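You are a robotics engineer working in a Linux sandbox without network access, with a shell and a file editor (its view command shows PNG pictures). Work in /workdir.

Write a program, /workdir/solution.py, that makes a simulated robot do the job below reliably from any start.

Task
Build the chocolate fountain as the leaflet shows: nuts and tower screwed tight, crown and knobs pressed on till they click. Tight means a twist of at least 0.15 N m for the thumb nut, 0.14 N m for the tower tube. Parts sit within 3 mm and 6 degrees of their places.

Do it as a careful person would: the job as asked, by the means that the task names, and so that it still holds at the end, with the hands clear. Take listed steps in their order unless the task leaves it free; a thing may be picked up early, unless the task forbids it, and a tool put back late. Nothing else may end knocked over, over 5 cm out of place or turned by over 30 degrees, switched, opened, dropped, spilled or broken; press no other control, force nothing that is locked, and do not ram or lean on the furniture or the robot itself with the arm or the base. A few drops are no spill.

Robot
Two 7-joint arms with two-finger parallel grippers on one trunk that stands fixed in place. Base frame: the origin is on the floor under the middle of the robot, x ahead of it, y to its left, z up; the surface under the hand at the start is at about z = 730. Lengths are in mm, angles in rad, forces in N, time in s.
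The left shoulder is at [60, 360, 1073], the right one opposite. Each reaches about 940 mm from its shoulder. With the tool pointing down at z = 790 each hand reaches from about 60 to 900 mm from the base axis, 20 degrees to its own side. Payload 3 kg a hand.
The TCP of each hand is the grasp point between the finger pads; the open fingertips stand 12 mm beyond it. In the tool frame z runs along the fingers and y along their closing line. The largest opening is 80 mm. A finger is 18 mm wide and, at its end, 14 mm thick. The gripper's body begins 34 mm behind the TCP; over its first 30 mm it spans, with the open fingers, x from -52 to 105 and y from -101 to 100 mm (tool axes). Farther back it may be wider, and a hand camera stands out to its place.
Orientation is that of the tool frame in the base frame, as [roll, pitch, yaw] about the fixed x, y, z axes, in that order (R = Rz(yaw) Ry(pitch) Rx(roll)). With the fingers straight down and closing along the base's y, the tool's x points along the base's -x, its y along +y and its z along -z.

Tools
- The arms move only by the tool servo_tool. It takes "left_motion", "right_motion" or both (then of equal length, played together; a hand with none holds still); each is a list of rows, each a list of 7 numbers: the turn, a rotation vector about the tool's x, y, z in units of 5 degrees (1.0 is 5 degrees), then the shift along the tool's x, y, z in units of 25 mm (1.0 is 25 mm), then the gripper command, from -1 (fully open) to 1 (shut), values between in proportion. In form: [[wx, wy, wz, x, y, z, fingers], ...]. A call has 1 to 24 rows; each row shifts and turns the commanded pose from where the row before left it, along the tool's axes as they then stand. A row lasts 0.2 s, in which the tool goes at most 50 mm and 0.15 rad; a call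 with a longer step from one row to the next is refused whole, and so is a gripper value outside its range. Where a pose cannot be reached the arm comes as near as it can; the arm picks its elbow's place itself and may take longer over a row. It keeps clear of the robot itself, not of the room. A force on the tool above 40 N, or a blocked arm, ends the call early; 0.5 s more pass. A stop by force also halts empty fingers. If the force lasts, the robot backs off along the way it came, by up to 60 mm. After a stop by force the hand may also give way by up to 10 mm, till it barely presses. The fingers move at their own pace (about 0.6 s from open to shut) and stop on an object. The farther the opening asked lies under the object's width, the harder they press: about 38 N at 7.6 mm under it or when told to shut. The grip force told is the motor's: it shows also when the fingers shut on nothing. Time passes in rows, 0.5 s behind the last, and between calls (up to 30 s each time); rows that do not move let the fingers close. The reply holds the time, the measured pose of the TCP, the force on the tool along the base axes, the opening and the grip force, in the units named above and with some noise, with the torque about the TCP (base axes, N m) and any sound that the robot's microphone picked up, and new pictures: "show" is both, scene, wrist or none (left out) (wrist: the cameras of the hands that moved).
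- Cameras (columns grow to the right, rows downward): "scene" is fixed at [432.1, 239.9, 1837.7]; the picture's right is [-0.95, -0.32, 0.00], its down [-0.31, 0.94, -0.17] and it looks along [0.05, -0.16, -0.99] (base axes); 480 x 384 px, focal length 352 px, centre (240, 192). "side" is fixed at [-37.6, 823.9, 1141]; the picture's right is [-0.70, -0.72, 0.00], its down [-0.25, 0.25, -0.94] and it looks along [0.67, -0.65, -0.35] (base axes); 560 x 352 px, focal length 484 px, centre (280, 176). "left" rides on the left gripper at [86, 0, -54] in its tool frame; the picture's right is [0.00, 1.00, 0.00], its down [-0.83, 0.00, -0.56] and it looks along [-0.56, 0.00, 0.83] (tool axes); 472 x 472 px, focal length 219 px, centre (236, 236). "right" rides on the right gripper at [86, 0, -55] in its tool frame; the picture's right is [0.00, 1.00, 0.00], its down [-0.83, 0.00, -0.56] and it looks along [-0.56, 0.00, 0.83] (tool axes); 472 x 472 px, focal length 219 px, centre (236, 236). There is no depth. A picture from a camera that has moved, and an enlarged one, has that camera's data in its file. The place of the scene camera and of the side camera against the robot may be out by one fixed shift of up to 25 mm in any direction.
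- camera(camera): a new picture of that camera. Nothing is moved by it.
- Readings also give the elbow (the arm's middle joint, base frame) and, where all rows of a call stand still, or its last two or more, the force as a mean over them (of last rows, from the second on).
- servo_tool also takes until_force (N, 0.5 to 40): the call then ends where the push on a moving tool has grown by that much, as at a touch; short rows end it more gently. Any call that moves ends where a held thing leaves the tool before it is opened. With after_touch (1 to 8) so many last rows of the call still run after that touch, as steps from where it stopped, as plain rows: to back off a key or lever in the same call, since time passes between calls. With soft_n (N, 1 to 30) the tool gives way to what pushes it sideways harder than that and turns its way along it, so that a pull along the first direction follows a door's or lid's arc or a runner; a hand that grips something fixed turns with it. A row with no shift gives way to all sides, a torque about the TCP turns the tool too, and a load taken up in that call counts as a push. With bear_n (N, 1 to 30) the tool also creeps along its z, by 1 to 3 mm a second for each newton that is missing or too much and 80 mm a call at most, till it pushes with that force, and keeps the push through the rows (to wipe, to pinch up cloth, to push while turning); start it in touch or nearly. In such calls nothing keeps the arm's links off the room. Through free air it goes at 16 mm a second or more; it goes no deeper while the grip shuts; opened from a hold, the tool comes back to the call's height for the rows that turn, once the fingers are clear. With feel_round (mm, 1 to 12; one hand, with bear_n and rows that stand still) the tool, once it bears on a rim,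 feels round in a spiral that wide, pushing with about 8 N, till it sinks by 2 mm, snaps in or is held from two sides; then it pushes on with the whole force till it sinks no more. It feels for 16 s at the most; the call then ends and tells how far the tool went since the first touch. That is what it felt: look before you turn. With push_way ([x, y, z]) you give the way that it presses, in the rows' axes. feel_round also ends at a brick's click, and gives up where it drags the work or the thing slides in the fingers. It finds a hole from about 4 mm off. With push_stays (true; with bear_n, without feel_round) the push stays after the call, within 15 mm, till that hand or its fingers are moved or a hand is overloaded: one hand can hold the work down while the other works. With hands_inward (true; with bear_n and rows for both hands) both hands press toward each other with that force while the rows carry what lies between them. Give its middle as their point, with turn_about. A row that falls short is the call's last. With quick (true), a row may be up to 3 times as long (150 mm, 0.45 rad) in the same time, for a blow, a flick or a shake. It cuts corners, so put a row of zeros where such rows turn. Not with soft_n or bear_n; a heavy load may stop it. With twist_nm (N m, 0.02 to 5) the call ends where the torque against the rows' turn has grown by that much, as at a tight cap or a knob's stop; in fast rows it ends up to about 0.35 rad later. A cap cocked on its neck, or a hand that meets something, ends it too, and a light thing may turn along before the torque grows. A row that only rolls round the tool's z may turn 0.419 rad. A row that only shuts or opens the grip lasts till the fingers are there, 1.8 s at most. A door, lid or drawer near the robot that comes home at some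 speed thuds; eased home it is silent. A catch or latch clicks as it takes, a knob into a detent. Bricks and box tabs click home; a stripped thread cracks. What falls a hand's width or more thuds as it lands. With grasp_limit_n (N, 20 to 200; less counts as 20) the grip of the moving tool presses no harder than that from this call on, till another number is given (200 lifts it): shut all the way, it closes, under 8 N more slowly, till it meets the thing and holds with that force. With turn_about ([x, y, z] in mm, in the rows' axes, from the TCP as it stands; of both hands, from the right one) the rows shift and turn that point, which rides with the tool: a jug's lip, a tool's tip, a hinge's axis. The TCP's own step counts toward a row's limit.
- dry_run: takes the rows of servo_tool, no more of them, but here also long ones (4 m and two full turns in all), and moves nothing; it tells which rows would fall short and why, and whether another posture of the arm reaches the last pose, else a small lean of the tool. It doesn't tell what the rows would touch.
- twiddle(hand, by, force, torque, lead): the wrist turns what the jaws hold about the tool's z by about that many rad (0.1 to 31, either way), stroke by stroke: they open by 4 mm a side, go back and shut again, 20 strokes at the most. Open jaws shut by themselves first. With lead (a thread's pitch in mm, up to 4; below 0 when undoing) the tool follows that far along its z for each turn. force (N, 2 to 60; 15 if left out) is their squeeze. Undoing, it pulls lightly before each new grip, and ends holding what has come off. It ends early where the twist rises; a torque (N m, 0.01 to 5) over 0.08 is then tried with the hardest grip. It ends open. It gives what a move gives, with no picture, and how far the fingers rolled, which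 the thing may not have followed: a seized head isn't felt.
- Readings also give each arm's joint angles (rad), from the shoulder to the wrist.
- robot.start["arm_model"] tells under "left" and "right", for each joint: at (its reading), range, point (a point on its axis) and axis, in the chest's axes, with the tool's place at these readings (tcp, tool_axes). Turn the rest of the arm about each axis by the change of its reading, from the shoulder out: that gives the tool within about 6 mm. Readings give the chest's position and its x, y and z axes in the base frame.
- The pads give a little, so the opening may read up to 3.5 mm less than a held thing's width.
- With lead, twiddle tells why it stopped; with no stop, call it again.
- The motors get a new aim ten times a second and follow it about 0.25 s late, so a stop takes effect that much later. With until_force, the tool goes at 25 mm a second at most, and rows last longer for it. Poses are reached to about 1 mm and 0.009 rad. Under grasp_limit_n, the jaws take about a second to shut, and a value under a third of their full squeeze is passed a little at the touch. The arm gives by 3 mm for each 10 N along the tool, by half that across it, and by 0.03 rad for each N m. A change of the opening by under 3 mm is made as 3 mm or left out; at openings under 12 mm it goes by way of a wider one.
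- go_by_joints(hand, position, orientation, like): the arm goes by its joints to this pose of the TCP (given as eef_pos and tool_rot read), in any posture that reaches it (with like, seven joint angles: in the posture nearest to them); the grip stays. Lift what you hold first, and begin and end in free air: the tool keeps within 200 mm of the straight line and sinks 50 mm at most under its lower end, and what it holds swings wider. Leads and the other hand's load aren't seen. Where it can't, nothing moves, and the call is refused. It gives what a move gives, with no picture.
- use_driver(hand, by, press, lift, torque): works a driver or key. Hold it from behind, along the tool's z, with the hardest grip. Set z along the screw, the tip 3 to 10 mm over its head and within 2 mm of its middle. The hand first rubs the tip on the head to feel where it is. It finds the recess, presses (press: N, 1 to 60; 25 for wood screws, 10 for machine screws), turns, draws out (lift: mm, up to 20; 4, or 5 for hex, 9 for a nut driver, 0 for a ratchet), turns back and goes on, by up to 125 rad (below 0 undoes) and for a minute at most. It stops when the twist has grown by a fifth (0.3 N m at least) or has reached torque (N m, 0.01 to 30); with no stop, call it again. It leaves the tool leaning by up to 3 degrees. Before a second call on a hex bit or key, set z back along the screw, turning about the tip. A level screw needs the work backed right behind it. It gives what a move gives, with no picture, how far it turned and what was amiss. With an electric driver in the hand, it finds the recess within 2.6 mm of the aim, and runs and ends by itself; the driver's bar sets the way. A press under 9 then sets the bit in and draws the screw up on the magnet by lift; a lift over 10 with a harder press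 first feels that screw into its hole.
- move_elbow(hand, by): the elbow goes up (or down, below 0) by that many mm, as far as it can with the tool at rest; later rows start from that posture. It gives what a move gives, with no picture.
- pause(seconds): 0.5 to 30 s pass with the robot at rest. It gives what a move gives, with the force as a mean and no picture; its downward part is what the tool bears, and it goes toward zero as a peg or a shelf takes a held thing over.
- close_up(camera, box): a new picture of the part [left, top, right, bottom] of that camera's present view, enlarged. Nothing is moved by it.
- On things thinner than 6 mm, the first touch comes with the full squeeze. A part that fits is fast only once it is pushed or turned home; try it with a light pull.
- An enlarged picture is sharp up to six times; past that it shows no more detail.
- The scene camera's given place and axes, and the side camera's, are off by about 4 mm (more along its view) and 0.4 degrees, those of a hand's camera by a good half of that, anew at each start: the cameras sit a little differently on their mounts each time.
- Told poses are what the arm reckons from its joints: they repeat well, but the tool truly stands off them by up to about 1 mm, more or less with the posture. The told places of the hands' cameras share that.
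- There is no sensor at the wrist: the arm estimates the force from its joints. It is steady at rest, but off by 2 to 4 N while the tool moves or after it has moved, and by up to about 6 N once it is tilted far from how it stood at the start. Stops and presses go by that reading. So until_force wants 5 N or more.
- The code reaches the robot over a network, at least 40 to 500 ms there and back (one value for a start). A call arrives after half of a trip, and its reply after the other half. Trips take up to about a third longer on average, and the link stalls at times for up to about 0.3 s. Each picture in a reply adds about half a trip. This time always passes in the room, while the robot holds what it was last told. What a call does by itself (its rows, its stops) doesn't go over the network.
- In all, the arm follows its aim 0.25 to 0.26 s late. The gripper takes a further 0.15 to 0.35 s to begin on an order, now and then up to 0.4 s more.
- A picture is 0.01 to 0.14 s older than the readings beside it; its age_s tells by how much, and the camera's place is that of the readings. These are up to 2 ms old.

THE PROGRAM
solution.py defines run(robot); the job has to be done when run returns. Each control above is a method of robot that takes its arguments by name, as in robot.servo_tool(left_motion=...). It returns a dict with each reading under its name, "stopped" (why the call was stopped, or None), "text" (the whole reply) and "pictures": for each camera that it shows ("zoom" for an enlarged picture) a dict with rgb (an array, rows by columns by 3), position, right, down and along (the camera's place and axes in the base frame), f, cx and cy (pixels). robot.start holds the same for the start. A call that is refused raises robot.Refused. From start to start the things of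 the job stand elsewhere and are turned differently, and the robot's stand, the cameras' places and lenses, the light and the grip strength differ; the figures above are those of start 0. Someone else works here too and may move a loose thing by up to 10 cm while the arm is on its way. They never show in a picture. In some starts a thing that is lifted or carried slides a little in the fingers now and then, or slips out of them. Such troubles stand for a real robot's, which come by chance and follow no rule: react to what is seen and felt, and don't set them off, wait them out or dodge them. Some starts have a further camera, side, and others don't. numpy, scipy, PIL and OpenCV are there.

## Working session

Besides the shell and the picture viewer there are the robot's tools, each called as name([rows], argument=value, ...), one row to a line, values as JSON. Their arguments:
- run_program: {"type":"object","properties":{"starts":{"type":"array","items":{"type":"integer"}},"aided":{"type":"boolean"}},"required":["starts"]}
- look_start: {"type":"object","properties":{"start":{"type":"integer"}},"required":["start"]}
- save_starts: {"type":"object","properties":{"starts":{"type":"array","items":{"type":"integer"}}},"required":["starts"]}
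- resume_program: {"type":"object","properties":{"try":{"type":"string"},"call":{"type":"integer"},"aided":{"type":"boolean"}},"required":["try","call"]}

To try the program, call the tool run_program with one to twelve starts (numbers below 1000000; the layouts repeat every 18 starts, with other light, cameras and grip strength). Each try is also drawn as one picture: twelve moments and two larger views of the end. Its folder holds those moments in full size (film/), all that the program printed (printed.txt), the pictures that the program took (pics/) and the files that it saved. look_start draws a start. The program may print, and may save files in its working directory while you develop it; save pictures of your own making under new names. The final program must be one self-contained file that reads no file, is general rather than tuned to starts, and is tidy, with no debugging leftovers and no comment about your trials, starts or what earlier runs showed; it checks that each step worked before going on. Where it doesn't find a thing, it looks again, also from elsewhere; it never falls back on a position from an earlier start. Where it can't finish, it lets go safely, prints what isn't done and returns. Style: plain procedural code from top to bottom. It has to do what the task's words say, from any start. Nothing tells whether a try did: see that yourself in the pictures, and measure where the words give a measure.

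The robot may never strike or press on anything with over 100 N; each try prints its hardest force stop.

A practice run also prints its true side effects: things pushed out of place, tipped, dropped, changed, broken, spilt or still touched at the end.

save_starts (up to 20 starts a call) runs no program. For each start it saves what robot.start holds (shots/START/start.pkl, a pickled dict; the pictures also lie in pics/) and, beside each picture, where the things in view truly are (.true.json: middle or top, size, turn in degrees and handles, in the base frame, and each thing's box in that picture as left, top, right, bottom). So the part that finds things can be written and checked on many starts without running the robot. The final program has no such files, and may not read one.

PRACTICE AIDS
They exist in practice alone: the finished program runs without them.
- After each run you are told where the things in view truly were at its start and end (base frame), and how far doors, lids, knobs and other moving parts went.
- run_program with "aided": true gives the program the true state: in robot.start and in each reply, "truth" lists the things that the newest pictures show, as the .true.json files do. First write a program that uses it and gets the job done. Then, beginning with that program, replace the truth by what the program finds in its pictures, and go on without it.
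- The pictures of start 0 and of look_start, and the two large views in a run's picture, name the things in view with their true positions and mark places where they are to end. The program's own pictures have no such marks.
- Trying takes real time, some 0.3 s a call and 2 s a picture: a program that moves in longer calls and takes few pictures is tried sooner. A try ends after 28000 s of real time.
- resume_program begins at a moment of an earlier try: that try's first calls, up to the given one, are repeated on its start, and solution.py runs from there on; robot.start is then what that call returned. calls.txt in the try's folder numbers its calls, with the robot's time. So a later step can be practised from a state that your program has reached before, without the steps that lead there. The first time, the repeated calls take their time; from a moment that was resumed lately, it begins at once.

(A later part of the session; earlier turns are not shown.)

```bash
cd /workdir; cat src/35_room.py src/40_survey.py
```

```text
# ---------------------------------------------------------------- room for the hands

def steps_left():
    """The steps that are still to do, each knob with the pin of its colour."""
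    pins = FOUNTAIN.get("pins", {})
    return [(kind, place + pins.get(kind, 0), mouth) for kind, place, mouth in STEPS[len(FOUNTAIN["on"]):]]


def on_base(points):
    """Points given in the frame of the fountain's base, in the robot's frame."""
    return FOUNTAIN["at"] + np.asarray(points, float) @ FOUNTAIN["axes"].T


def posts_at(posts, at, axes):
    """Posts (x, y, radius, top) given in a thing's own frame, in the base frame."""
    return [(*(at + axes @ (x, y, 0))[:2], radius, at[2] + top) for x, y, radius, top in posts]


def middle_of(thing):
    return thing["at"] + thing["axes"][:, 2] * height_of(thing["kind"]) / 2


def rims_at(thing):
    return placed(rims_of(thing["kind"]), thing["at"], thing["axes"])[0]


def posts_of(thing, core=False):
    """Upright cylinders that cover a part, or only the room that nothing else can share with it."""
    kind, at, along = thing["kind"], thing["at"], thing["axes"][:, 2]
    drums = [drum for drum in PARTS[kind]["drums"] if not core or drum[0] <= core_of(kind)]
    if not is_lying(thing["axes"]):
        return [(*middle_of(thing)[:2], radius, at[2] + max(low * along[2], high * along[2])) for radius, low, high in drums]
    posts = []
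    for radius, low, high in drums:
        for z in np.clip(np.linspace(low + 2, high - 2, int(high - low) // 9 + 1), 4, height_of(kind) - 4):
            for side in np.linspace(6 - radius, radius - 6, int(radius) // 6 + 1):
                x, y, level = at + z * along + side * np.cross(UP, along)
                posts.append((x, y, 6.0, level + radius))
    return posts


def fountain_posts(fitted, hollow=False):
    posts = [(0, 0, 80, 17), (0, 0, 77, 34), (0, 0, 74, 50), (0, 0, 3, 75)] + [(x, y, 3, 70) for x, y, _ in STUDS]
    posts += [(x, y, 24, 24) for x in (-88, -120) for y in (-38, 0, 38)] + [(x, y, 3, 35) for x, y, _ in PINS]
    for kind, (x, y, z) in fitted:
        if kind == "basin" and hollow:
            posts += [(*84 * heading(angle)[:2], 4, z + 32) for angle in np.radians(np.arange(0, 360, 5))]
        else:
            posts += [(x, y, radius, z + high) for radius, _, high in PARTS[kind]["drums"]]
    return posts_at(posts, FOUNTAIN["at"], FOUNTAIN["axes"])


def in_basin(thing):
    return bool(FOUNTAIN["on"]) and apart(middle_of(thing), FOUNTAIN["at"]) < 80


def all_posts(*but, later=0, hollow=False):
    """Posts for everything but these parts, as it stands now or will stand so many steps later.

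    The basin counts as solid unless the fingers are to go into it."""
    steps = steps_left()[:later]
    gone = {kind for kind, _, _ in steps} - {kind for kind, _, _ in steps_left()[later:]}
    things = [thing for thing in THINGS if thing["kind"] not in gone and not any(thing is other for other in but)]
    loose = [post for thing in things for post in posts_of(thing)]
    fitted = FOUNTAIN["on"] + [(kind, place) for kind, place, _ in steps]
    return np.array([*CLUTTER, *loose, *fountain_posts(fitted, hollow or any(map(in_basin, but)))])


@functools.cache
def gripper_points(opening):
    """Points on the gripper's underside, in the tool's frame: the fingers first."""
    fingers = [(x, side * (opening / 2 + out), z) for side in (-1, 1) for x in (-9, 0, 9)
               for out, z in ((0, 12), (14, 12), (20, -10), (26, -27))]
    palm = [(x, y, -37) for x in (-24, 0, 24) for y in np.linspace(-102, 102, 13)]
    palm += [(x, y, -37) for x in np.linspace(-24, 24, 7) for y in (-17, -8, 0, 8, 17)]
    palm += [(x, y, z) for x in (-31, 31) for y in np.linspace(-102, 102, 7) for z in (-50, -105)]
    box = [(x, y, z) for x in (-52, -40) for y in (-30, 0, 30) for z in (-47, -85)]
    camera = [(x, y, z) for x, z in ((45, -60), (62, -60), (78, -48), (95, -52), (110, -66), (110, -85)) for y in (-14, 0, 14)]
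    return np.array(fingers + palm + box + camera, float), len(fingers)


def in_reach(hand, at, axes, spare=0.25):
    """Whether the arm is long enough for this pose, and the wrist has so many rad to spare."""
    roll = lean_and_yaw(hand, at, axes)[1] - bearing(at - 207 * axes[:, 2] - SHOULDER[hand]) - WRIST_MIDDLE[hand]
    return 235 < np.linalg.norm(wrist_of(hand, at, axes)) < ARM and abs(roll) < WRIST_RANGE - spare


def least_gap(points, radii, posts):
    sideways = np.hypot(points[:, :1] - posts[:, 0], points[:, 1:2] - posts[:, 1]) - posts[:, 2]
    above = points[:, 2:] - posts[:, 3]
    gaps = np.where((sideways > 0) & (above > 0), np.hypot(sideways, above), np.maximum(sideways, above))
    return (gaps - radii).min(initial=40.0)


def clearance(hand, at, axes, opening, posts, load=None):
    """The least gap between the posts and the gripper, its forearm and the points of its load."""
    own, fingers = gripper_points(opening)
    points = (own if load is None else np.vstack([own, load])) @ axes.T + at
    low, high = points.min(0) - 40, points.max(0) + 40
    near = np.all((posts[:, :2] + posts[:, 2:3] > low[:2]) & (posts[:, :2] - posts[:, 2:3] < high[:2]), axis=1)
    wrist = wrist_of(hand, at, axes)
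    length = np.linalg.norm(wrist)
    upward = UP - wrist * wrist[2] / length ** 2
    elbow = 0.45 * wrist + 0.7 * upward / np.linalg.norm(upward) * np.sqrt(max(360 ** 2 - length ** 2 / 4, 0))
    arm = np.array([at - 130 * axes[:, 2], at - 200 * axes[:, 2], *np.linspace(wrist, elbow, 6) + SHOULDER[hand]])
    radii = np.array([[50], [60], [80], [80], [70], [65], [65], [65]])
    return min(points[fingers:len(own), 2].min() - TABLE, (arm[:, 2:] - radii).min() - TABLE,
               least_gap(points, 0, posts[near & (posts[:, 3] > low[2])]), least_gap(arm, radii, posts))


def load_of(hand):
    return rims_at(HELD[hand]) if hand in HELD else None


def unwind(hand):
    """Go up and aside by the joints, into the arm's plain posture."""
    at, axes = pose(hand)
    glide(hand, *drawn_in(hand, np.append(at[:2], max(at[2], TABLE + 390)), axes), step=30.0)
    side = np.sign(SHOULDER[hand][1])
    call("go_by_joints", hand=hand, position=[460.0, 440.0 * side, TABLE + 390], orientation=[np.pi, 0.0, np.pi],
         like=[-0.2, -0.5, 0.0, 2.4, 0.0, 1.2, -0.2])


def travel(hand, at, axes):
    """Go up, across at the lowest height that is clear, and down to a pose, slowly at the end."""
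    posts, load = all_posts(), load_of(hand)
    opening = max(JAWS[hand], NOW[hand + "_opening"])
    for attempt in range(2):
        if attempt or abs(NOW[hand + "_joint angles"][0]) > 2.0:
            unwind(hand)
        start = pose(hand)
        for height in np.arange(min(start[0][2], at[2]), TABLE + 420, 10):
            ends = [(np.append(there[:2], max(there[2], height)), turned) for there, turned in (start, (at, axes))]
            if all(clearance(hand, *each, opening, posts, load) > 14 for each in [*ends, *route(hand, *ends, height, 0.3)]):
                break
        poses = route(hand, start, (at, axes), height)
        poses += [(at + rise * UP, axes) for rise in (39, 26, 13, 0) if at[2] + rise < poses[-1][0][2]]
        reply = play(hand, rows_through(hand, poses) + still(hand, 2))
        if "at its end" not in reply["text"] or np.linalg.norm(pose(hand)[0] - at) < 4:
            break
    check_free(hand)
    if reply["stopped"] or np.linalg.norm(pose(hand)[0] - at) > 12:
        raise Trouble(f"the {hand} hand did not get where it was sent")


def park(hand):
    at = np.array([380.0, 520.0 * np.sign(SHOULDER[hand][1]), TABLE + 330])
    if np.linalg.norm(pose(hand)[0] - at) > 30:
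        travel(hand, at, facing(0))


def make_way_for(hand):
    park(other_than(hand))


def arm_follows(hand, poses):
    """Whether the arm, by a dry run, gets to the first of these poses and on through the others."""
    way = route(hand, pose(hand), poses[0], max(poses[0][0][2], TABLE + 150))
    rows = rows_through(hand, way[len(way) // 12::len(way) // 12 + 1] + poses, 1000.0, 1.5)
    return "fall short" not in call("dry_run", **{hand + "_motion": rows})["text"]


def shows(hand, at, axes, points):
    """Whether the camera would see nearly all these points from this pose, past the fingers and what they hold."""
    lens = lens_at(hand, at, axes)
    seen = in_view(lens, points)
    if hand in HELD:
        there, turned = at + axes @ HELD[hand]["at"], axes @ HELD[hand]["axes"]
        drums = [(radius + 2, low, high) for radius, low, high in PARTS[HELD[hand]["kind"]]["drums"]]
        seen &= ~hidden((points - there) @ turned, (lens["at"] - there) @ turned, drums)
    return seen.mean() > 0.87


def go_to_see(hand, points, axes, up):
    """Go to the lowest clear pose that shows these points, so far over them at least, with the tool turned so if that can be."""
    posts, load = all_posts(), load_of(hand)
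    top = np.append((points.min(0) + points.max(0))[:2] / 2, points[:, 2].max())
    points = points[::len(points) // 24 + 1]
    lean, yaw = lean_and_yaw(hand, top, axes)
    outward = 0.35 * np.cross(heading(bearing(top - SHOULDER[hand])), UP)
    for tilt, extra, rise, across, along in itertools.product(
            (lean, outward), (0, -0.4, 0.4, -0.9, 0.9, np.pi), range(0, 200, 20), (0, 45, -45), (69, 86, 43, 17, 0)):
        axes = facing(yaw + extra, tilt)
        at = top - axes @ (along, across, 0) * (1, 1, 0) + (up + rise) * UP
        if in_reach(hand, at, axes, 0.1) and shows(hand, at, axes, points) and clearance(hand, at, axes, JAWS[hand], posts, load) > 9:
            return travel(hand, at, axes)
    raise Trouble("there is no room to take a close look")


# ---------------------------------------------------------------- surveying the table

def raised_points(cameras):
    """Points of whatever stands above the table, from three pictures taken a little apart."""
    greys = []
    for camera in cameras:
        light = np.log(camera["rgb"] + 20)
        greys.append(cv2.GaussianBlur(light, (0, 0), 0.8) - cv2.GaussianBlur(light, (0, 0), 5))
    first = cameras[0]
    rows, columns = first["rgb"].shape[:2]
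    pixels = np.stack(np.meshgrid(np.arange(columns), np.arange(int(0.8 * rows))), -1) + 0.5
    rays = (np.dstack([(pixels - first["centre"]) / first["f"], np.ones(pixels.shape[:2])]) @ first["axes"].T)
    rays = (rays / np.maximum(-rays[..., 2:], 0.05)).astype(np.float32)
    depths = (first["at"][2] - TABLE) / np.arange(0.38, 2.6, 0.025)
    own = sample(greys[0], pixels)
    costs = np.zeros((len(depths), *pixels.shape[:2]), np.float32)
    for cost, depth in zip(costs, depths):
        for camera, grey in zip(cameras[1:], greys[1:]):
            cost += cv2.blur(abs(sample(grey, project(camera, first["at"] + rays * depth)) - own).sum(2), (7, 7))
    best = costs.argmin(0)
    points = first["at"] + rays * depths[best][..., None]
    rival = np.where(abs(np.arange(len(depths))[:, None, None] - best) > 3, costs, np.inf).min(0)
    sure = (costs.min(0) + 0.02 < 0.6 * rival) & (abs(cv2.medianBlur(best.astype(np.uint8), 5) - best) < 2)
    for camera in cameras:
        sure &= in_view(camera, points)
    sure = cv2.morphologyEx(sure.astype(np.uint8), cv2.MORPH_OPEN, np.ones((3, 3))) > 0
    return points[sure & (points[..., 2] > TABLE + 18)]


def tints(rgb):
    """Red against green, green against blue, and brightness, as logarithms."""
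    red, green, blue = np.moveaxis(np.log(rgb + 8), -1, 0)
    return np.stack([red - green, green - blue, green], -1)


def tints_at(camera, points):
    return tints(sample(camera["rgb"], project(camera, points)[None])[0])


def overhead(camera):
    """The picture redrawn on a level just over the table, a pixel to a millimetre: rows along x, columns along y."""
    xs, ys = np.arange(220.0, 1060.0), np.round(camera["at"][1]) + np.arange(-390.0, 390.0)
    grid = np.stack(np.broadcast_arrays(xs[:, None], ys[None, :], TABLE + 15), -1)
    rgb = sample(cv2.GaussianBlur(camera["rgb"], (0, 0), 0.5), project(camera, grid))
    seen = in_view(camera, grid)
    tint = tints(rgb)
    wood = np.median(tint[180:560, 240:540][seen[180:560, 240:540]], axis=0)
    return {"grid": grid, "edges": edge_map(rgb) * seen[..., None], "tint": tint, "seen": seen, "wood": wood}


def ring_scores(camera, view, rings):
    """For each place in the overhead view, how well a part with these rings would lie on edges there."""
    eye, grid = camera["at"], view["grid"]
    total, count = np.zeros(grid.shape[:2], np.float32), 0
    for radius, z in rings:
        scale = (eye[2] - grid[0, 0, 2]) / (eye[2] - TABLE - z)
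        size = int(radius * scale) + 2
        across, along = np.meshgrid(*2 * [np.arange(-size, size + 1.0)])
        band = np.maximum(1 - abs(np.hypot(across, along) - radius * scale), 0)
        double = 2 * np.arctan2(along, across)
        score = sum(cv2.filter2D(view["edges"][..., k], -1, band * wave(double) / band.sum())
                    for k, wave in enumerate((np.cos, np.sin)))
        total += sample(score, (eye + (grid - eye) * scale - grid[0, 0])[..., 1::-1] + 0.5)
        count += 1
    return total / count


def peaks(score, gap, least, most):
    found = np.argwhere((score == cv2.dilate(score, np.ones((gap, gap)))) & (score > least))
    return [tuple(index) for index in found[np.argsort(-score[tuple(found.T)])][:most]]


def colour_amiss(camera, kind, at, wood):
    """How far the colour at this place is from that of the part; much, if no bare table is round it."""
    part = PARTS[kind]
    around = tints_at(camera, outline([(core_of(kind) + 12, 0)])[0] + at)
    bare = (abs(around[:, 0] - wood[0]) < 0.17) & (around[:, 1] > wood[1] - 0.28)
    if bare.mean() < 0.3:
        return 1.0
    table = np.append(wood[:2], np.median(around[bare, 2]))
    colour = np.median(tints_at(camera, outline([part["spot"]])[0] + at), axis=0) - table
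    return off_colour(colour, kind)


def standing_parts(camera, view, kinds):
    """Where low parts of these kinds seem to stand: by their rings, their colour and their whole outline."""
    found = []
    for kind in kinds:
        score = ring_scores(camera, view, PARTS[kind]["rings"])
        places = [(index, np.append(view["grid"][index][:2], TABLE)) for index in peaks(score, 21, 0.4, 30)]
        ranked = sorted(((score[index] - colour_amiss(camera, kind, at, view["wood"]), at) for index, at in places),
                        key=lambda entry: -entry[0])
        for merit, at in ranked[:5 if kind in ("thumb nut", "sleeve") else 2]:
            if merit > 0.4:
                at, axes, share = find_part(camera, kind, at, np.eye(3), 2.0, 2.0)
                found.append({"kind": kind, "at": at * (1, 1, 0) + TABLE * UP, "axes": axes, "score": (merit + share) / 2})
    return found


def lying_tubes(camera, view, known, raised):
    """Where a tube seems to lie: a grey bar of the right height that its outline fits."""
    grid = view["grid"][::3, ::3]
    grey = np.clip((view["wood"] - view["tint"])[..., :2].sum(2) / 0.5, 0, 1) * view["seen"]
    grey = cv2.blur(grey.astype(np.float32), (3, 3))[::3, ::3].copy()
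    for thing in known:
        grey[np.linalg.norm(grid - thing["at"] - 15 * UP, axis=2) < core_of(thing["kind"]) + 3] = 0
    across, along = np.meshgrid(*2 * [np.arange(-84.0, 85.0, 3.0)])
    angles, scores = np.radians(np.arange(0, 180, 6)), []
    for angle in angles:
        u, v = along * np.cos(angle) + across * np.sin(angle), across * np.cos(angle) - along * np.sin(angle)
        bar, left, right, ends = (cv2.filter2D(grey, -1, mask / mask.sum()) for mask in (
            (abs(u) < 60) & (abs(v) < 10), (abs(u) < 60) & (abs(v - 25) < 5), (abs(u) < 60) & (abs(v + 25) < 5),
            (abs(abs(u) - 76) < 8) & (abs(v) < 10)))
        scores.append(bar - 0.5 * np.minimum(left, right) - 0.2 * (left + right) - 0.4 * ends)
    found, best = [], np.max(scores, 0)
    for index in peaks(best, 13, 0.2, 5):
        angle = angles[np.argmax([score[index] for score in scores])]
        for way in (heading(angle), -heading(angle)):
            axes = turn(lean_of(way * np.cos(0.05) - UP * np.sin(0.05)))
            at = np.append(grid[index][:2], TABLE + 20) - 62 * axes[:, 2]
            at, axes, share = find_part(camera, "tube", at, axes, 13.0, 1.0)
            local = (raised - at) @ axes
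            support = ((np.hypot(local[:, 0], local[:, 1]) < 24) & (abs(local[:, 2] - 62) < 62)).sum()
            score = 0.7 * share + 0.3 * best[index] + 0.2 * min(support / 300, 1)
            found.append({"kind": "tube", "at": at, "axes": axes, "score": score})
    return found


def tall_parts(camera, raised, kinds):
    """Where the auger or the tube seems to stand: something tall and thin that its outline fits."""
    tall = raised[(raised[:, 2] > TABLE + 60) & (raised[:, 2] < TABLE + 165)]
    tall = tall[np.linalg.norm((tall - camera["at"])[:, :2], axis=1) < 480]
    _, first, counts = np.unique(tall[:, :2] // 12, axis=0, return_index=True, return_counts=True)
    spots = []
    for middle in tall[first[counts > 4]]:
        distance = np.linalg.norm((tall - middle)[:, :2], axis=1)
        near = tall[distance < 32]
        if (distance < 65).sum() < 1.4 * len(near) and all(apart(middle, spot) > 35 for _, spot in spots):
            spots.append((np.percentile(near[:, 2], 90), np.median(near, axis=0)))
    found = []
    for _, spot in sorted(spots, key=lambda entry: -entry[0])[:4]:
        for kind, rise in (("auger", 12), ("tube", 0)):
            if kind in kinds:
                at, axes, share = find_part(camera, kind, np.append(spot[:2], TABLE + rise), np.eye(3), 14.0)
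                found.append({"kind": kind, "at": at, "axes": axes, "score": share})
    return found


def off_colour(tint, kind):
    return abs(tint - np.clip(tint, *PARTS[kind]["colour"])) @ (2.0, 2.0, 0.7)


def disc(radius):
    return (np.hypot(*np.meshgrid(*2 * [np.arange(-50.0, 51.0)])) < radius).astype(np.float32)


def stray_parts(view, kinds):
    """Where parts of these kinds may have fallen: patches of their colour with bare table round them."""
    tint = view["tint"] - view["wood"]
    bare = ((abs(tint[..., 0]) < 0.17) & (tint[..., 1] > -0.28) & view["seen"]).astype(np.float32)
    tint[..., 2] -= cv2.blur(tint[..., 2] * bare, (81, 81)) / (cv2.blur(bare, (81, 81)) + 1e-3)
    found = []
    for kind in kinds:
        inner, outer = disc(core_of(kind) + 3), disc(core_of(kind) + 22) - disc(core_of(kind) + 10)
        match = ((off_colour(tint, kind) < 0.1) & view["seen"]).astype(np.float32)
        score = cv2.filter2D(match, -1, inner / inner.sum()) * cv2.filter2D(bare, -1, outer / outer.sum())
        for index in peaks(score, 31, 0.15, 8):
            spot = np.append(view["grid"][index][:2], TABLE)
            found.append({"kind": kind, "at": spot, "axes": np.eye(3), "score": 0.42 + 0.4 * score[index]})
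    return found


def stand_posts(camera, auger):
    """Posts for the auger's stand: its cup, its board and the peg on that."""
    corners = np.array([(-30, -30, 0), (108, -30, 0), (108, 30, 0), (-30, 30, 0)], float)
    edges = [(np.linspace(a, b, 20), np.tile((b - a) / np.linalg.norm(b - a), (20, 1)))
             for a, b in zip(corners, np.roll(corners, 1, axis=0))]
    at, axes, share = locate(camera, joined(*edges, outline([(11, 21.5, 76, 0)])), auger["at"], np.eye(3),
                             (3, 3, 0, 0, 0, np.pi), pivot=auger["at"])
    posts = [(x, y, 11, 0) for x in np.linspace(-20, 98, 8) for y in (-20, 0, 20)] + [(76, 0, 13, 22)]
    return posts_at([(0, 0, 18.5, 33)] + posts * (share > 0.3), at, axes)


def wide_views(shift):
    """Both cameras look over the table from three places, and then closely. Returns their four pictures each."""
    views = {hand: [] for hand in HANDS}
    for x, out, lean in ((400, 0, -0.25), (490, 0, -0.25), (400, 90, -0.25), (450, 0, 0.15)):
        rows = {}
        for hand, side in zip(HANDS, (1, -1)):
            axes = facing(0, (0, lean, 0))
            at = np.array([x, 30 + side * (250 + out), TABLE + 500]) + shift - axes @ LENS[hand]["at"]
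            rows[hand] = rows_through(hand, route(hand, pose(hand), (at, axes), TABLE + 330))
        count = max(len(each) for each in rows.values())
        rows = {hand: each + still(hand, count - len(each)) for hand, each in rows.items()}
        for first in range(0, count, 24):
            reply = call("servo_tool", show="wrist" if lean < 0 and first + 24 >= count else "none",
                         **{hand + "_motion": each[first:first + 24] for hand, each in rows.items()})
        for hand in HANDS:
            if lean < 0:
                views[hand].append(camera_from(reply["pictures"][hand], hand))
                continue
            side = 0.36 * LENS[hand]["size"][0]
            tiles = [[call("close_up", camera=hand, box=[x, y, x + side, y + side])["pictures"]["zoom"]
                      for x in LENS[hand]["centre"][0] - np.array([side, 0])] for y in (0.0, side)]
            whole = np.vstack([np.hstack([tile["rgb"] for tile in row]) for row in tiles])
            views[hand].append(camera_from(dict(tiles[0][0], rgb=whole), hand))
    return views


def base_yaw(camera, at):
    """Which way the base is turned: its dark panel lies on its -x side."""
    patch = np.array([(x, y, 24.0) for x in range(-135, -85, 10) for y in range(-55, 56, 10)])
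    yaws = np.radians(np.arange(0, 360, 2))
    reds = [np.minimum(tints_at(camera, patch @ spin(yaw).T + at) @ (2, 2, 1), 6.0).mean() for yaw in yaws]
    return yaws[np.argmin(reds)]


def find_base(cameras):
    """Note where the base stands, unless it is still where it was measured to be."""
    kind = "base with basin" if FOUNTAIN["on"] else "base"
    sightings = [(thing, camera) for camera, view in cameras for thing in standing_parts(camera, view, [kind])]
    if not sightings or any(apart(thing["at"], FOUNTAIN["at"]) < 9 for thing, _ in sightings if "at" in FOUNTAIN):
        return
    base, camera = max(sightings, key=lambda entry: entry[0]["score"])
    FOUNTAIN.update(at=base["at"], axes=spin(base_yaw(camera, base["at"])))
    rings = outline([(radius, 24) for radius in range(12, 21)])[0]
    reds = [np.percentile(tints_at(camera, on_base(rings + pin))[:, 0], 90) for pin in PINS]
    FOUNTAIN.setdefault("pins", {"red knob": PINS[np.argmax(reds)], "white knob": PINS[np.argmin(reds)]})


def mistakes_about(thing):
    return sum(kind == thing["kind"] and apart(at, thing["at"]) < 12 for kind, at in MISTAKEN)


def admit(sightings, least, wanted, before):
    """Add the most credible sightings to THINGS, as far as such parts are missing and there is room for them."""
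    def credit(thing):
        again = any(other["kind"] == thing["kind"] and apart(other["at"], thing["at"]) < 15 for other in before)
        beyond = min(apart(middle_of(thing), shoulder) for shoulder in SHOULDER.values()) - 820
        return thing["score"] + 0.25 * again - 0.35 * mistakes_about(thing) - max(beyond, 0) / 400

    for thing in sorted(sightings, key=credit, reverse=True):
        missing = wanted.count(thing["kind"]) > sum(other["kind"] == thing["kind"] for other in THINGS)
        taken = [*fountain_posts(FOUNTAIN["on"]), *(post for other in THINGS for post in posts_of(other, True))]
        room = all(apart(middle_of(thing), post) > post[2] + core_of(thing["kind"]) - 14 for post in taken)
        if thing["score"] > least and missing and room:
            THINGS.append(thing)


def take_stock(views, wanted):
    """Fill THINGS and CLUTTER from the wide views. A part that is hidden now is taken to be where it was last seen."""
    raised = np.vstack([raised_points(views[hand][:3]) for hand in HANDS])
    cameras = [(views[hand][3], overhead(views[hand][3])) for hand in HANDS]
    find_base(cameras)
    if "at" not in FOUNTAIN:
        raise Trouble("the base was not found")
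    before = [dict(thing, score=1.0) for thing in THINGS if not mistakes_about(thing)]
    THINGS.clear()
    tall = [thing for camera, _ in cameras for thing in tall_parts(camera, raised, wanted)]
    low = [thing for camera, view in cameras for thing in standing_parts(camera, view, set(wanted) - {"tube", "auger"})]
    strays = FALLEN & set(wanted) & set(RESTS) - set(LONG)
    low += [thing for _, view in cameras for thing in stray_parts(view, strays)]
    admit([thing for thing in tall if thing["kind"] == "auger"], 0.33, wanted, before)
    admit(low, 0.45, wanted, before)
    if "tube" in wanted:
        admit(tall + [thing for camera, view in cameras for thing in lying_tubes(camera, view, THINGS, raised)], 0.35, wanted, before)
    admit(before, 0.0, wanted, [])

    known = np.array([*fountain_posts(FOUNTAIN["on"]), *(post for thing in THINGS for post in posts_of(thing))])
    gaps = np.hypot(raised[:, :1] - known[:, 0], raised[:, 1:2] - known[:, 1]) - known[:, 2]
    raised = raised[gaps.min(1) > np.where(raised[:, 2] < TABLE + 45, 32, 16)]
    cells, cell, counts = np.unique(raised[:, :2] // 12, axis=0, return_inverse=True, return_counts=True)
    CLUTTER[:] = [(*(cells[k] + 0.5) * 12, 4.0, np.percentile(raised[cell.ravel() == k, 2], 75))
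                  for k in np.flatnonzero(counts > 3)]
    for auger in (thing for thing in THINGS if thing["kind"] == "auger"):
        FOUNTAIN["stand"] = stand_posts(min(cameras, key=lambda entry: apart(entry[0]["at"], auger["at"]))[0], auger)
    CLUTTER.extend(FOUNTAIN.get("stand", []))


def survey(wanted, shift):
    take_stock(wide_views(shift), wanted)
    for hand in HANDS:
        park(hand)
```

```bash
cd /workdir; cat src/50_handle.py
```

```text
# ---------------------------------------------------------------- taking parts and putting them down

def calibrate(hand):
    """Measure how the hand's camera really sits, from four views of one hub."""
    make_way_for(hand)
    plans, posts = [], all_posts()
    for thing in THINGS:
        if thing["kind"].endswith(("tier", "foot", "sleeve", "crown")):
            top = thing["at"] + UP * height_of(thing["kind"])
            middle = bearing(top - SHOULDER[hand]) + 0.5 * WRIST_MIDDLE[hand]
            for extra in (0, 30, 60):
                poses = [(top - facing(middle + yaw) @ (side, across, up + extra), facing(middle + yaw))
                         for yaw, side, across, up in ((0, 0, 0, 170), (-1.45, 0, 0, 55), (0, 70, 45, 55), (1.45, 0, 0, 55))]
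                if all(in_reach(hand, *each) and clearance(hand, *each, 80, posts) > 15 for each in poses):
                    cost = 3 * extra + abs(apart(top, SHOULDER[hand]) - 550) + 200 * (thing["kind"] == "sleeve")
                    plans.append((cost + 300 * sum(apart(top, at) < 20 for _, at, _ in FAILED), thing, top, poses))
    if not plans:
        raise Trouble(f"the {hand} camera has nothing to be measured on")
    _, thing, top, poses = min(plans, key=lambda plan: plan[0])
    hub, views = outline([(radius, 0) for radius, _ in PARTS[thing["kind"]]["rings"][:2]]), []
    for each in poses:
        travel(hand, *each)
        camera = look(hand, hub[0] + top, 14)
        seen, _, share = locate(camera, hub, top, np.eye(3), (12, 12, 6, 0, 0, 0))
        views.append((camera, seen))
        if share < 0.5 or solve_mount(hand, views, top[2]) > 3.5:
            MOUNT[hand] = np.zeros(6)
            FAILED.append((thing["kind"], top, np.eye(3)))
            raise Trouble(f"the {hand} camera could not be measured")
        top = np.append(seen[:2], top[2])


def tip_depth(lean):
    """How far under the TCP the fingertips reach when the tool leans so about their closing line."""
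    return 12 * np.cos(lean) + 9 * abs(np.sin(lean))


def grasps(thing):
    """Ways to grip a part: the tool's place and axes, what speaks against them, and if the part can be fitted from them."""
    kind, at, axes = thing["kind"], thing["at"], thing["axes"]
    height = PARTS[kind]["grip"][0]
    yaws, leans = np.radians(np.arange(0, 360, 15)), (0.0, -0.3, 0.3, -0.55, 0.55, -0.78, 0.78, -1.0, 1.0)
    if kind == "basin":
        for yaw, side in itertools.product(yaws, (-1, 1)):
            out = side * facing(yaw)[:, 1]
            yield at + 84.1 * out + height * UP, facing(yaw, 0.3 * np.cross(UP, out)), 0.0, True
    elif is_upright(axes):
        for yaw, lean, higher in itertools.product(yaws, leans, (0, 4) if kind.endswith(("knob", "nut")) else (0,)):
            lift = tip_depth(lean) - 12 + higher
            tool = facing(yaw, lean_of(axes[:, 2])) @ turn((0, lean, 0))
            yield at + axes[:, 2] * (height + lift), tool, 25 * abs(lean) + 1.5 * higher, not higher and abs(lean) < 0.4
    elif kind in LONG:
        rolls = ((0, 0), (0, 6), (-0.17, 3), (0.17, 3), (-0.12, 6), (0.12, 6), (-0.33, 6), (0.33, 6))
        for z, way, lean, (roll, higher) in itertools.product((58, 22, 76, 94, 104, 114, 10), (1, -1), leans, rolls):
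            along = axes[:, 2] * way
            across = np.cross(UP, along) / np.hypot(*along[:2])
            tool = np.column_stack([-along, across, np.cross(across, along)]) @ turn((roll, 0, 0))
            cost = 25 * abs(lean) + 25 * abs(roll) + higher + abs(z - 58) / 15
            yield at + axes[:, 2] * z - higher * tool[:, 2], tool @ turn((0, lean, 0)), cost, z in (22, 58) and (way, lean) == (1, 0)
    elif is_lying(axes):
        head, floor = at + axes[:, 2] * (height_of(kind) - 6), rims_at(thing)[:, 2].min()
        for way, lean, higher in itertools.product((0, np.pi), (0.9, 0.78, 0.0, 0.3, -0.3, 0.55), (0, 4)):
            there = np.append(head[:2], max(head[2], floor + tip_depth(lean) + 1.5) + higher)
            cost = 20 - 20 * lean + 3 * way if lean > 0.7 else 50 + 25 * abs(lean)
            yield there, facing(bearing(axes[:, 2]) + way) @ turn((0, lean, 0)), cost + 2 * higher, False
    elif kind == "foot":
        for arm, way in itertools.product(STUDS @ axes.T / STUD_CIRCLE, (0, np.pi)):
            yield at + 6 * arm - 6 * UP, facing(bearing(arm) + way), 0.0, True
    else:
        for yaw, lean in itertools.product(yaws, leans[:5]):
            yield at + UP * (tip_depth(lean) - 12), facing(yaw) @ turn((0, lean, 0)), 25 * abs(lean), lean == 0


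def opening_for(kind):
    return PARTS[kind]["grip"][1] + (19 if kind == "basin" else 12)


def grip_on(thing, at, axes):
    """A part's pose in the frame of a tool that stands so."""
    return {"kind": thing["kind"], "at": (thing["at"] - at) @ axes, "axes": axes.T @ thing["axes"]}


def tool_for(held, at, axes):
    """The tool's pose that gives a held part this pose."""
    tool = axes @ held["axes"].T
    return at - tool @ held["at"], tool


def held_pose(hand):
    at, axes = pose(hand)
    return at + axes @ HELD[hand]["at"], axes @ HELD[hand]["axes"]


def strain(hand, at, axes):
    """How much turning and stretching a pose asks of the arm."""
    yaw = lean_and_yaw(hand, at, axes)[1]
    middle = bearing(at - SHOULDER[hand]) + WRIST_MIDDLE[hand]
    stretch = max(np.linalg.norm(wrist_of(hand, at, axes)) - 660, 0) / 25
    return 0.4 * (yaw - middle) ** 2 + 0.8 * abs(yaw - lean_and_yaw(hand, *pose(hand))[1]) + stretch


def open_grasps(thing, hands, posts):
    """The grips of a part that are in reach and clear, each with its hand and the room round it."""
    for at, axes, cost, fits in grasps(thing):
        for hand in hands if axes[2, 2] < -0.97 or not in_basin(thing) else ():
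            if in_reach(hand, at, axes) and in_reach(hand, at + 45 * UP, axes):
                room = clearance(hand, at, axes, opening_for(thing["kind"]), posts)
                if room > -2:
                    yield hand, at, axes, cost, fits, room


def choose_grasp(thing, hands, suits):
    """The best hand and pose for gripping a part, and whether suits() accepts that grip; if not, it is a makeshift."""
    options = []
    for hand, at, axes, cost, fits, room in open_grasps(thing, hands, all_posts(thing)):
        failed = sum(kind == thing["kind"] and np.linalg.norm(at - there) < 20 and np.trace(axes.T @ turned) > 2.8
                     for kind, there, turned in FAILED)
        merit = min(room, 14) + 4 * min(room, 5) - cost - strain(hand, at, axes) - 12 * failed
        options.append((merit, hand, at, axes, fits))
    options.sort(key=lambda option: -option[0])
    for direct in (True, False):
        for merit, hand, at, axes, fits in options:
            if not direct or fits and merit > options[0][0] - 18 and suits(hand, grip_on(thing, at, axes)):
                make_way_for(hand)
                if arm_follows(hand, [(at + 45 * UP, axes), (at, axes)]):
                    return hand, at, axes, direct
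    MISTAKEN.append((thing["kind"], thing["at"]))
    raise Trouble(f"no hand can get at the {thing['kind']}")


def inspect(hand, thing, axes):
    """Look at a loose part from close above, and note where exactly it is and how it rests."""
    kind, lying = thing["kind"], is_lying(thing["axes"])
    JAWS[hand] = 80.0
    if not is_upright(thing["axes"]) and kind not in LONG:
        axes = facing(lean_and_yaw(hand, thing["at"], axes)[1])
    go_to_see(hand, rims_at(thing), axes, 35 + min(radius_of(kind) + 50 * (lying and kind in LONG), 70))
    for reach in (14.0, 2.0):
        camera = look(hand, placed(shape_of(kind, eye_of(hand), thing["at"], thing["axes"]), thing["at"], thing["axes"])[0], reach + 4)
        if kind in FALLEN and kind not in LONG and reach > 2:
            floor = np.append(middle_of(thing)[:2], TABLE + BASIN_FLOOR * in_basin(thing))
            at, axes, share = find_fallen(camera, kind, floor, reach, 0.3 + 4 * in_basin(thing))
        else:
            at, axes, share = find_part(camera, kind, thing["at"], thing["axes"], reach, 0.3 + (lying and kind in LONG) * reach / 2)
        if share < (0.3 if kind in LONG else 0.45):
            MISTAKEN.append((kind, thing["at"]))
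            FALLEN.add(kind)
            raise Trouble(f"the {kind} is not where it was seen")
        thing.update(at=at, axes=axes)


def gripping(hand):
    return NOW[hand + "_opening"] > 0.8 and NOW[hand + "_grip_force"] > 0.7


def check_grip(hand):
    if not gripping(hand):
        raise Trouble(f"the {HELD[hand]['kind']} has slipped out of the fingers")


def grip(hand, thing, at, axes):
    """Feel the way to the pose in which the fingers take a part, and shut them on it."""
    kind = thing["kind"]
    if feel_toward(hand, at, 9, 6.0, 2.5) > 3:
        raise Trouble(f"the fingers met something on their way to the {kind}")
    settle(hand, at, axes, 0.7)
    set_jaws(hand, PARTS[kind].get("shut", 0))
    widths = [PARTS[kind]["grip"][1]] + [2 * radius for radius, _, _ in PARTS[kind]["drums"] if not is_upright(thing["axes"])]
    if not gripping(hand) or not any(-4.5 < NOW[hand + "_opening"] - width < 3 for width in widths):
        set_jaws(hand, opening_for(kind))
        raise Trouble(f"the {kind} is not properly between the fingers")
    HELD[hand] = grip_on(thing, *pose(hand))
    HELD[hand]["at"][1] = grip_on(thing, at, axes)["at"][1]


def pick_up(hand, thing, at, axes):
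    kind = thing["kind"]
    above = np.append(at[:2], rims_at(thing)[:, 2].max() + 24)
    JAWS[hand] = opening_for(kind)
    travel(hand, above, axes)
    settle(hand, above, axes, 1.2)
    FAILED.append((kind, at, axes))
    grip(hand, thing, at, axes)
    THINGS[:] = [other for other in THINGS if other is not thing]
    if glide(hand, at + UP * (45 if kind == "auger" else 40), step=15.0)["stopped"]:
        raise Trouble(f"the {kind} could not be lifted")
    check_grip(hand)
    FAILED.pop()


def check_hold(hand):
    """Look at the held part, and note it if it has slid or turned in the fingers."""
    check_grip(hand)
    kind, (tool, tool_axes), (at, axes) = HELD[hand]["kind"], pose(hand), held_pose(hand)
    eye = eye_of(hand)
    camera = look(hand, placed(shape_of(kind, eye, at, axes), at, axes)[0], 10)
    across = tool_axes[:, 1] @ axes
    squash = np.outer(across, across) * (1 - NOW[hand + "_opening"] / PARTS[kind]["grip"][1]) * ("shut" in PARTS[kind])
    tight, wide = (1.5, 0.8, 0.6, 0.02, 0.04, 0.03), (7, 2, 7, 0.1, 0.2, 0.2)
    best = 0.3
    for tilt, reach, doubt in [(0, tight, 0.0), (0, wide, 0.08)] + [(tilt, wide, 0.15) for tilt in (-0.35, 0.35, -0.7, 0.7)]:
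        if tilt and best > 0.5:
            break
        swing = turn(tilt * tool_axes[:, 1])
        guess = tool + swing @ (at - tool), swing @ axes
        shape = placed(shape_of(kind, eye, *guess), 0, np.eye(3) - squash)
        there, turned, share = locate(camera, shape, *guess, reach, tool_axes, tool)
        if share - doubt > best:
            best = share - doubt
            HELD[hand] = grip_on({"kind": kind, "at": there, "axes": turned}, tool, tool_axes)


def let_go(hand, rise=35.0):
    set_jaws(hand, NOW[hand + "_opening"] + 11)
    HELD.pop(hand, None)
    glide(hand, pose(hand)[0] + UP * rise, step=20.0)


def lower(hand, height, force=7.0, step=2.0, slack=5.0):
    """Lower the held part to this height, or till it meets something. Returns how far short of the height it is."""
    return feel_toward(hand, pose(hand)[0] + UP * (height - held_pose(hand)[0][2]), force, step, slack)


def best_rest(held):
    """The turn in which to put a held part down: upright if its grip allows, else on its head, else on its side."""
    kind, axis = held["kind"], held["axes"][:, 2]
    slant, slack = np.arctan2(-axis[0], -axis[2]), 0.1 if kind in ("thumb nut", *LONG) else 0.35
    options = []
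    for tilt, side in itertools.product((0.0, *RESTS.get(kind, ())), (1, -1)):
        due = wrapped(side * tilt - slant)
        lean = np.clip(due, -0.58, 1.02)
        options.append((max(abs(due - lean), slack), round(np.sin(tilt), 2), lean))
    lean = min(options)[2]
    tilted, axes = turn((0, slant + lean, 0)), facing(0) @ turn((0, lean, 0)) @ held["axes"]
    return tilted @ turn(-lean_of(axes[:, 2] @ tilted)) @ tilted.T @ axes


def set_down(hand):
    """Put the held part on a free place on the table where both hands can get at it."""
    held, posts, options = HELD[hand], np.vstack([all_posts(), all_posts(later=len(STEPS))]), []
    kind, level = held["kind"], best_rest(held)
    for x, y in itertools.product(range(420, 760, 20), range(-260, 420, 20)):
        spot = np.array([x, y, TABLE])
        room = (np.hypot(posts[:, 0] - x, posts[:, 1] - y) - posts[:, 2]).min() - max(radius_of(kind), height_of(kind) / 2)
        far = max(apart(spot, SHOULDER[each]) for each in HANDS)
        options.append((min(room, 45) - max(far - 740, 0) / 2 - apart(spot, pose(hand)[0]) / 60, spot))
    for _, spot in sorted(options, key=lambda option: -option[0])[:60]:
        things = [resting(kind, spin(yaw) @ level, spot) for yaw in np.radians(np.arange(0, 360, 15))]
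        for thing in sorted(things, key=lambda thing: strain(hand, *tool_for(held, thing["at"], thing["axes"]))):
            at, axes = tool_for(held, thing["at"], thing["axes"])
            short = max(TABLE + 1.5 - (gripper_points(NOW[hand + "_opening"])[0] @ axes.T + at)[:, 2].min(), 0)
            if not in_reach(hand, at, axes) or clearance(hand, at + (short + 5) * UP, axes, opening_for(kind), posts, load_of(hand)) < 6:
                continue
            retaken = not is_lying(level) or any(
                (fits if kind in LONG else cost < 20) and in_reach(each, there, turned)
                and clearance(each, there + 5 * UP, turned, opening_for(kind), posts) > 6
                for there, turned, cost, fits in grasps(thing) for each in HANDS)
            if retaken and arm_follows(hand, [(at + 40 * UP, axes), (at, axes)]):
                travel(hand, at + (short + 10) * UP, axes)
                check_grip(hand)
                lower(hand, thing["at"][2] + (short or -3))
                let_go(hand, 45.0)
                THINGS.append(dict(thing, score=1.0))
                return THINGS[-1]
    raise Trouble(f"there is no free place for the {kind}")


def take(thing, suits):
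    """Look at a part and pick it up. Returns the hand, and whether the grip is one that suits()."""
    hand, at, axes, _ = choose_grasp(thing, HANDS, suits)
    inspect(hand, thing, axes)
    hand, at, axes, direct = choose_grasp(thing, [hand], suits)
    pick_up(hand, thing, at, axes)
    return hand, direct


def fetch(kind, suits):
    """Pick up a part in a grip that suits(); if there is none where it is, move it first. Returns the hand."""
    things = [thing for thing in THINGS if thing["kind"] == kind]
    if not things:
        raise Trouble(f"the {kind} was not found")
    thing = min(things, key=lambda thing: apart(thing["at"], (400, 0)) - 100 * best_room(thing) - 2000 * in_basin(thing))
    for _ in range(6):
        hand, direct = take(thing, suits)
        if direct:
            return hand
        thing = set_down(hand)
    raise Trouble(f"the {kind} could not be taken in a useful grip")


def best_room(thing, *without, later=0):
    """How much room, up to 8 mm, there is to grip a part now or so many steps later."""
    best = -2.0
    for *_, room in open_grasps(thing, HANDS, all_posts(thing, *without, later=later)):
        best = max(best, room)
        if best > 8:
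            return 8.0
    return best


def move_cornered_parts():
    """Move parts into the open that could hardly be got at once the fountain has grown, or what blocks them."""
    turns = {kind: later for later, (kind, _, _) in enumerate(steps_left())}
    for thing in list(THINGS):
        later = turns[thing["kind"]]
        then = best_room(thing, later=later)
        if then < 7 and best_room(thing) > then + 0.5:
            set_down(take(thing, lambda hand, held: False)[0])
        elif then < 2:
            for other in [other for other in THINGS if other is not thing and apart(middle_of(other), middle_of(thing)) < 130]:
                if min(best_room(thing, other, later=later), best_room(other)) > 4:
                    set_down(take(other, lambda hand, held: False)[0])
                    break


def pass_over(giver):
    """Hand a part, held across its middle or by its bottom, to the other hand, which takes it by its top. Returns that hand."""
    taker, kind, posts = other_than(giver), HELD[giver]["kind"], all_posts()
    side, end_on = np.sign(SHOULDER[taker][1]), is_upright(HELD[giver]["axes"])
    lean = side * np.array([np.pi / (2 if end_on else 4), 0, 0])
    giving, taking = facing(side * np.pi / 2, lean), facing(0 if end_on else -side * np.pi / 2, -lean)
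    for height in np.arange(170.0, 400.0, 10.0):
        end = np.array([480.0, 0.0, TABLE + height])
        there = end - giving @ (HELD[giver]["at"] + HELD[giver]["axes"][:, 2] * height_of(kind))
        if min(clearance(giver, there, giving, 50, posts, load_of(giver)), clearance(taker, end, taking, 80, posts)) > 30:
            break
    travel(giver, there, giving)
    check_hold(giver)
    at, axes = held_pose(giver)
    JAWS[taker] = opening_for(kind) + 12
    travel(taker, at + axes[:, 2] * (height_of(kind) + 30), taking)
    shape = shape_of(kind, eye_of(taker), at, axes)
    at, axes, share = locate(look(taker, placed(shape, at, axes)[0], 8), shape, at, axes, (5, 5, 2, 0.05, 0.05, 0.05), axes)
    if share < 0.3:
        raise Trouble(f"the {kind} was not seen in the other hand")
    taking = taking @ turn(lean_of(-axes[:, 2] @ taking))
    end = at + axes[:, 2] * PARTS[kind]["grip"][0]
    settle(taker, end + axes[:, 2] * 30, taking, 1.0)
    grip(taker, {"kind": kind, "at": at, "axes": axes}, end, taking)
    set_jaws(giver, NOW[giver + "_opening"] + 24)
    del HELD[giver]
    glide(giver, pose(giver)[0] - 70 * giving[:, 2], step=25.0)
    park(giver)
    return taker
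```

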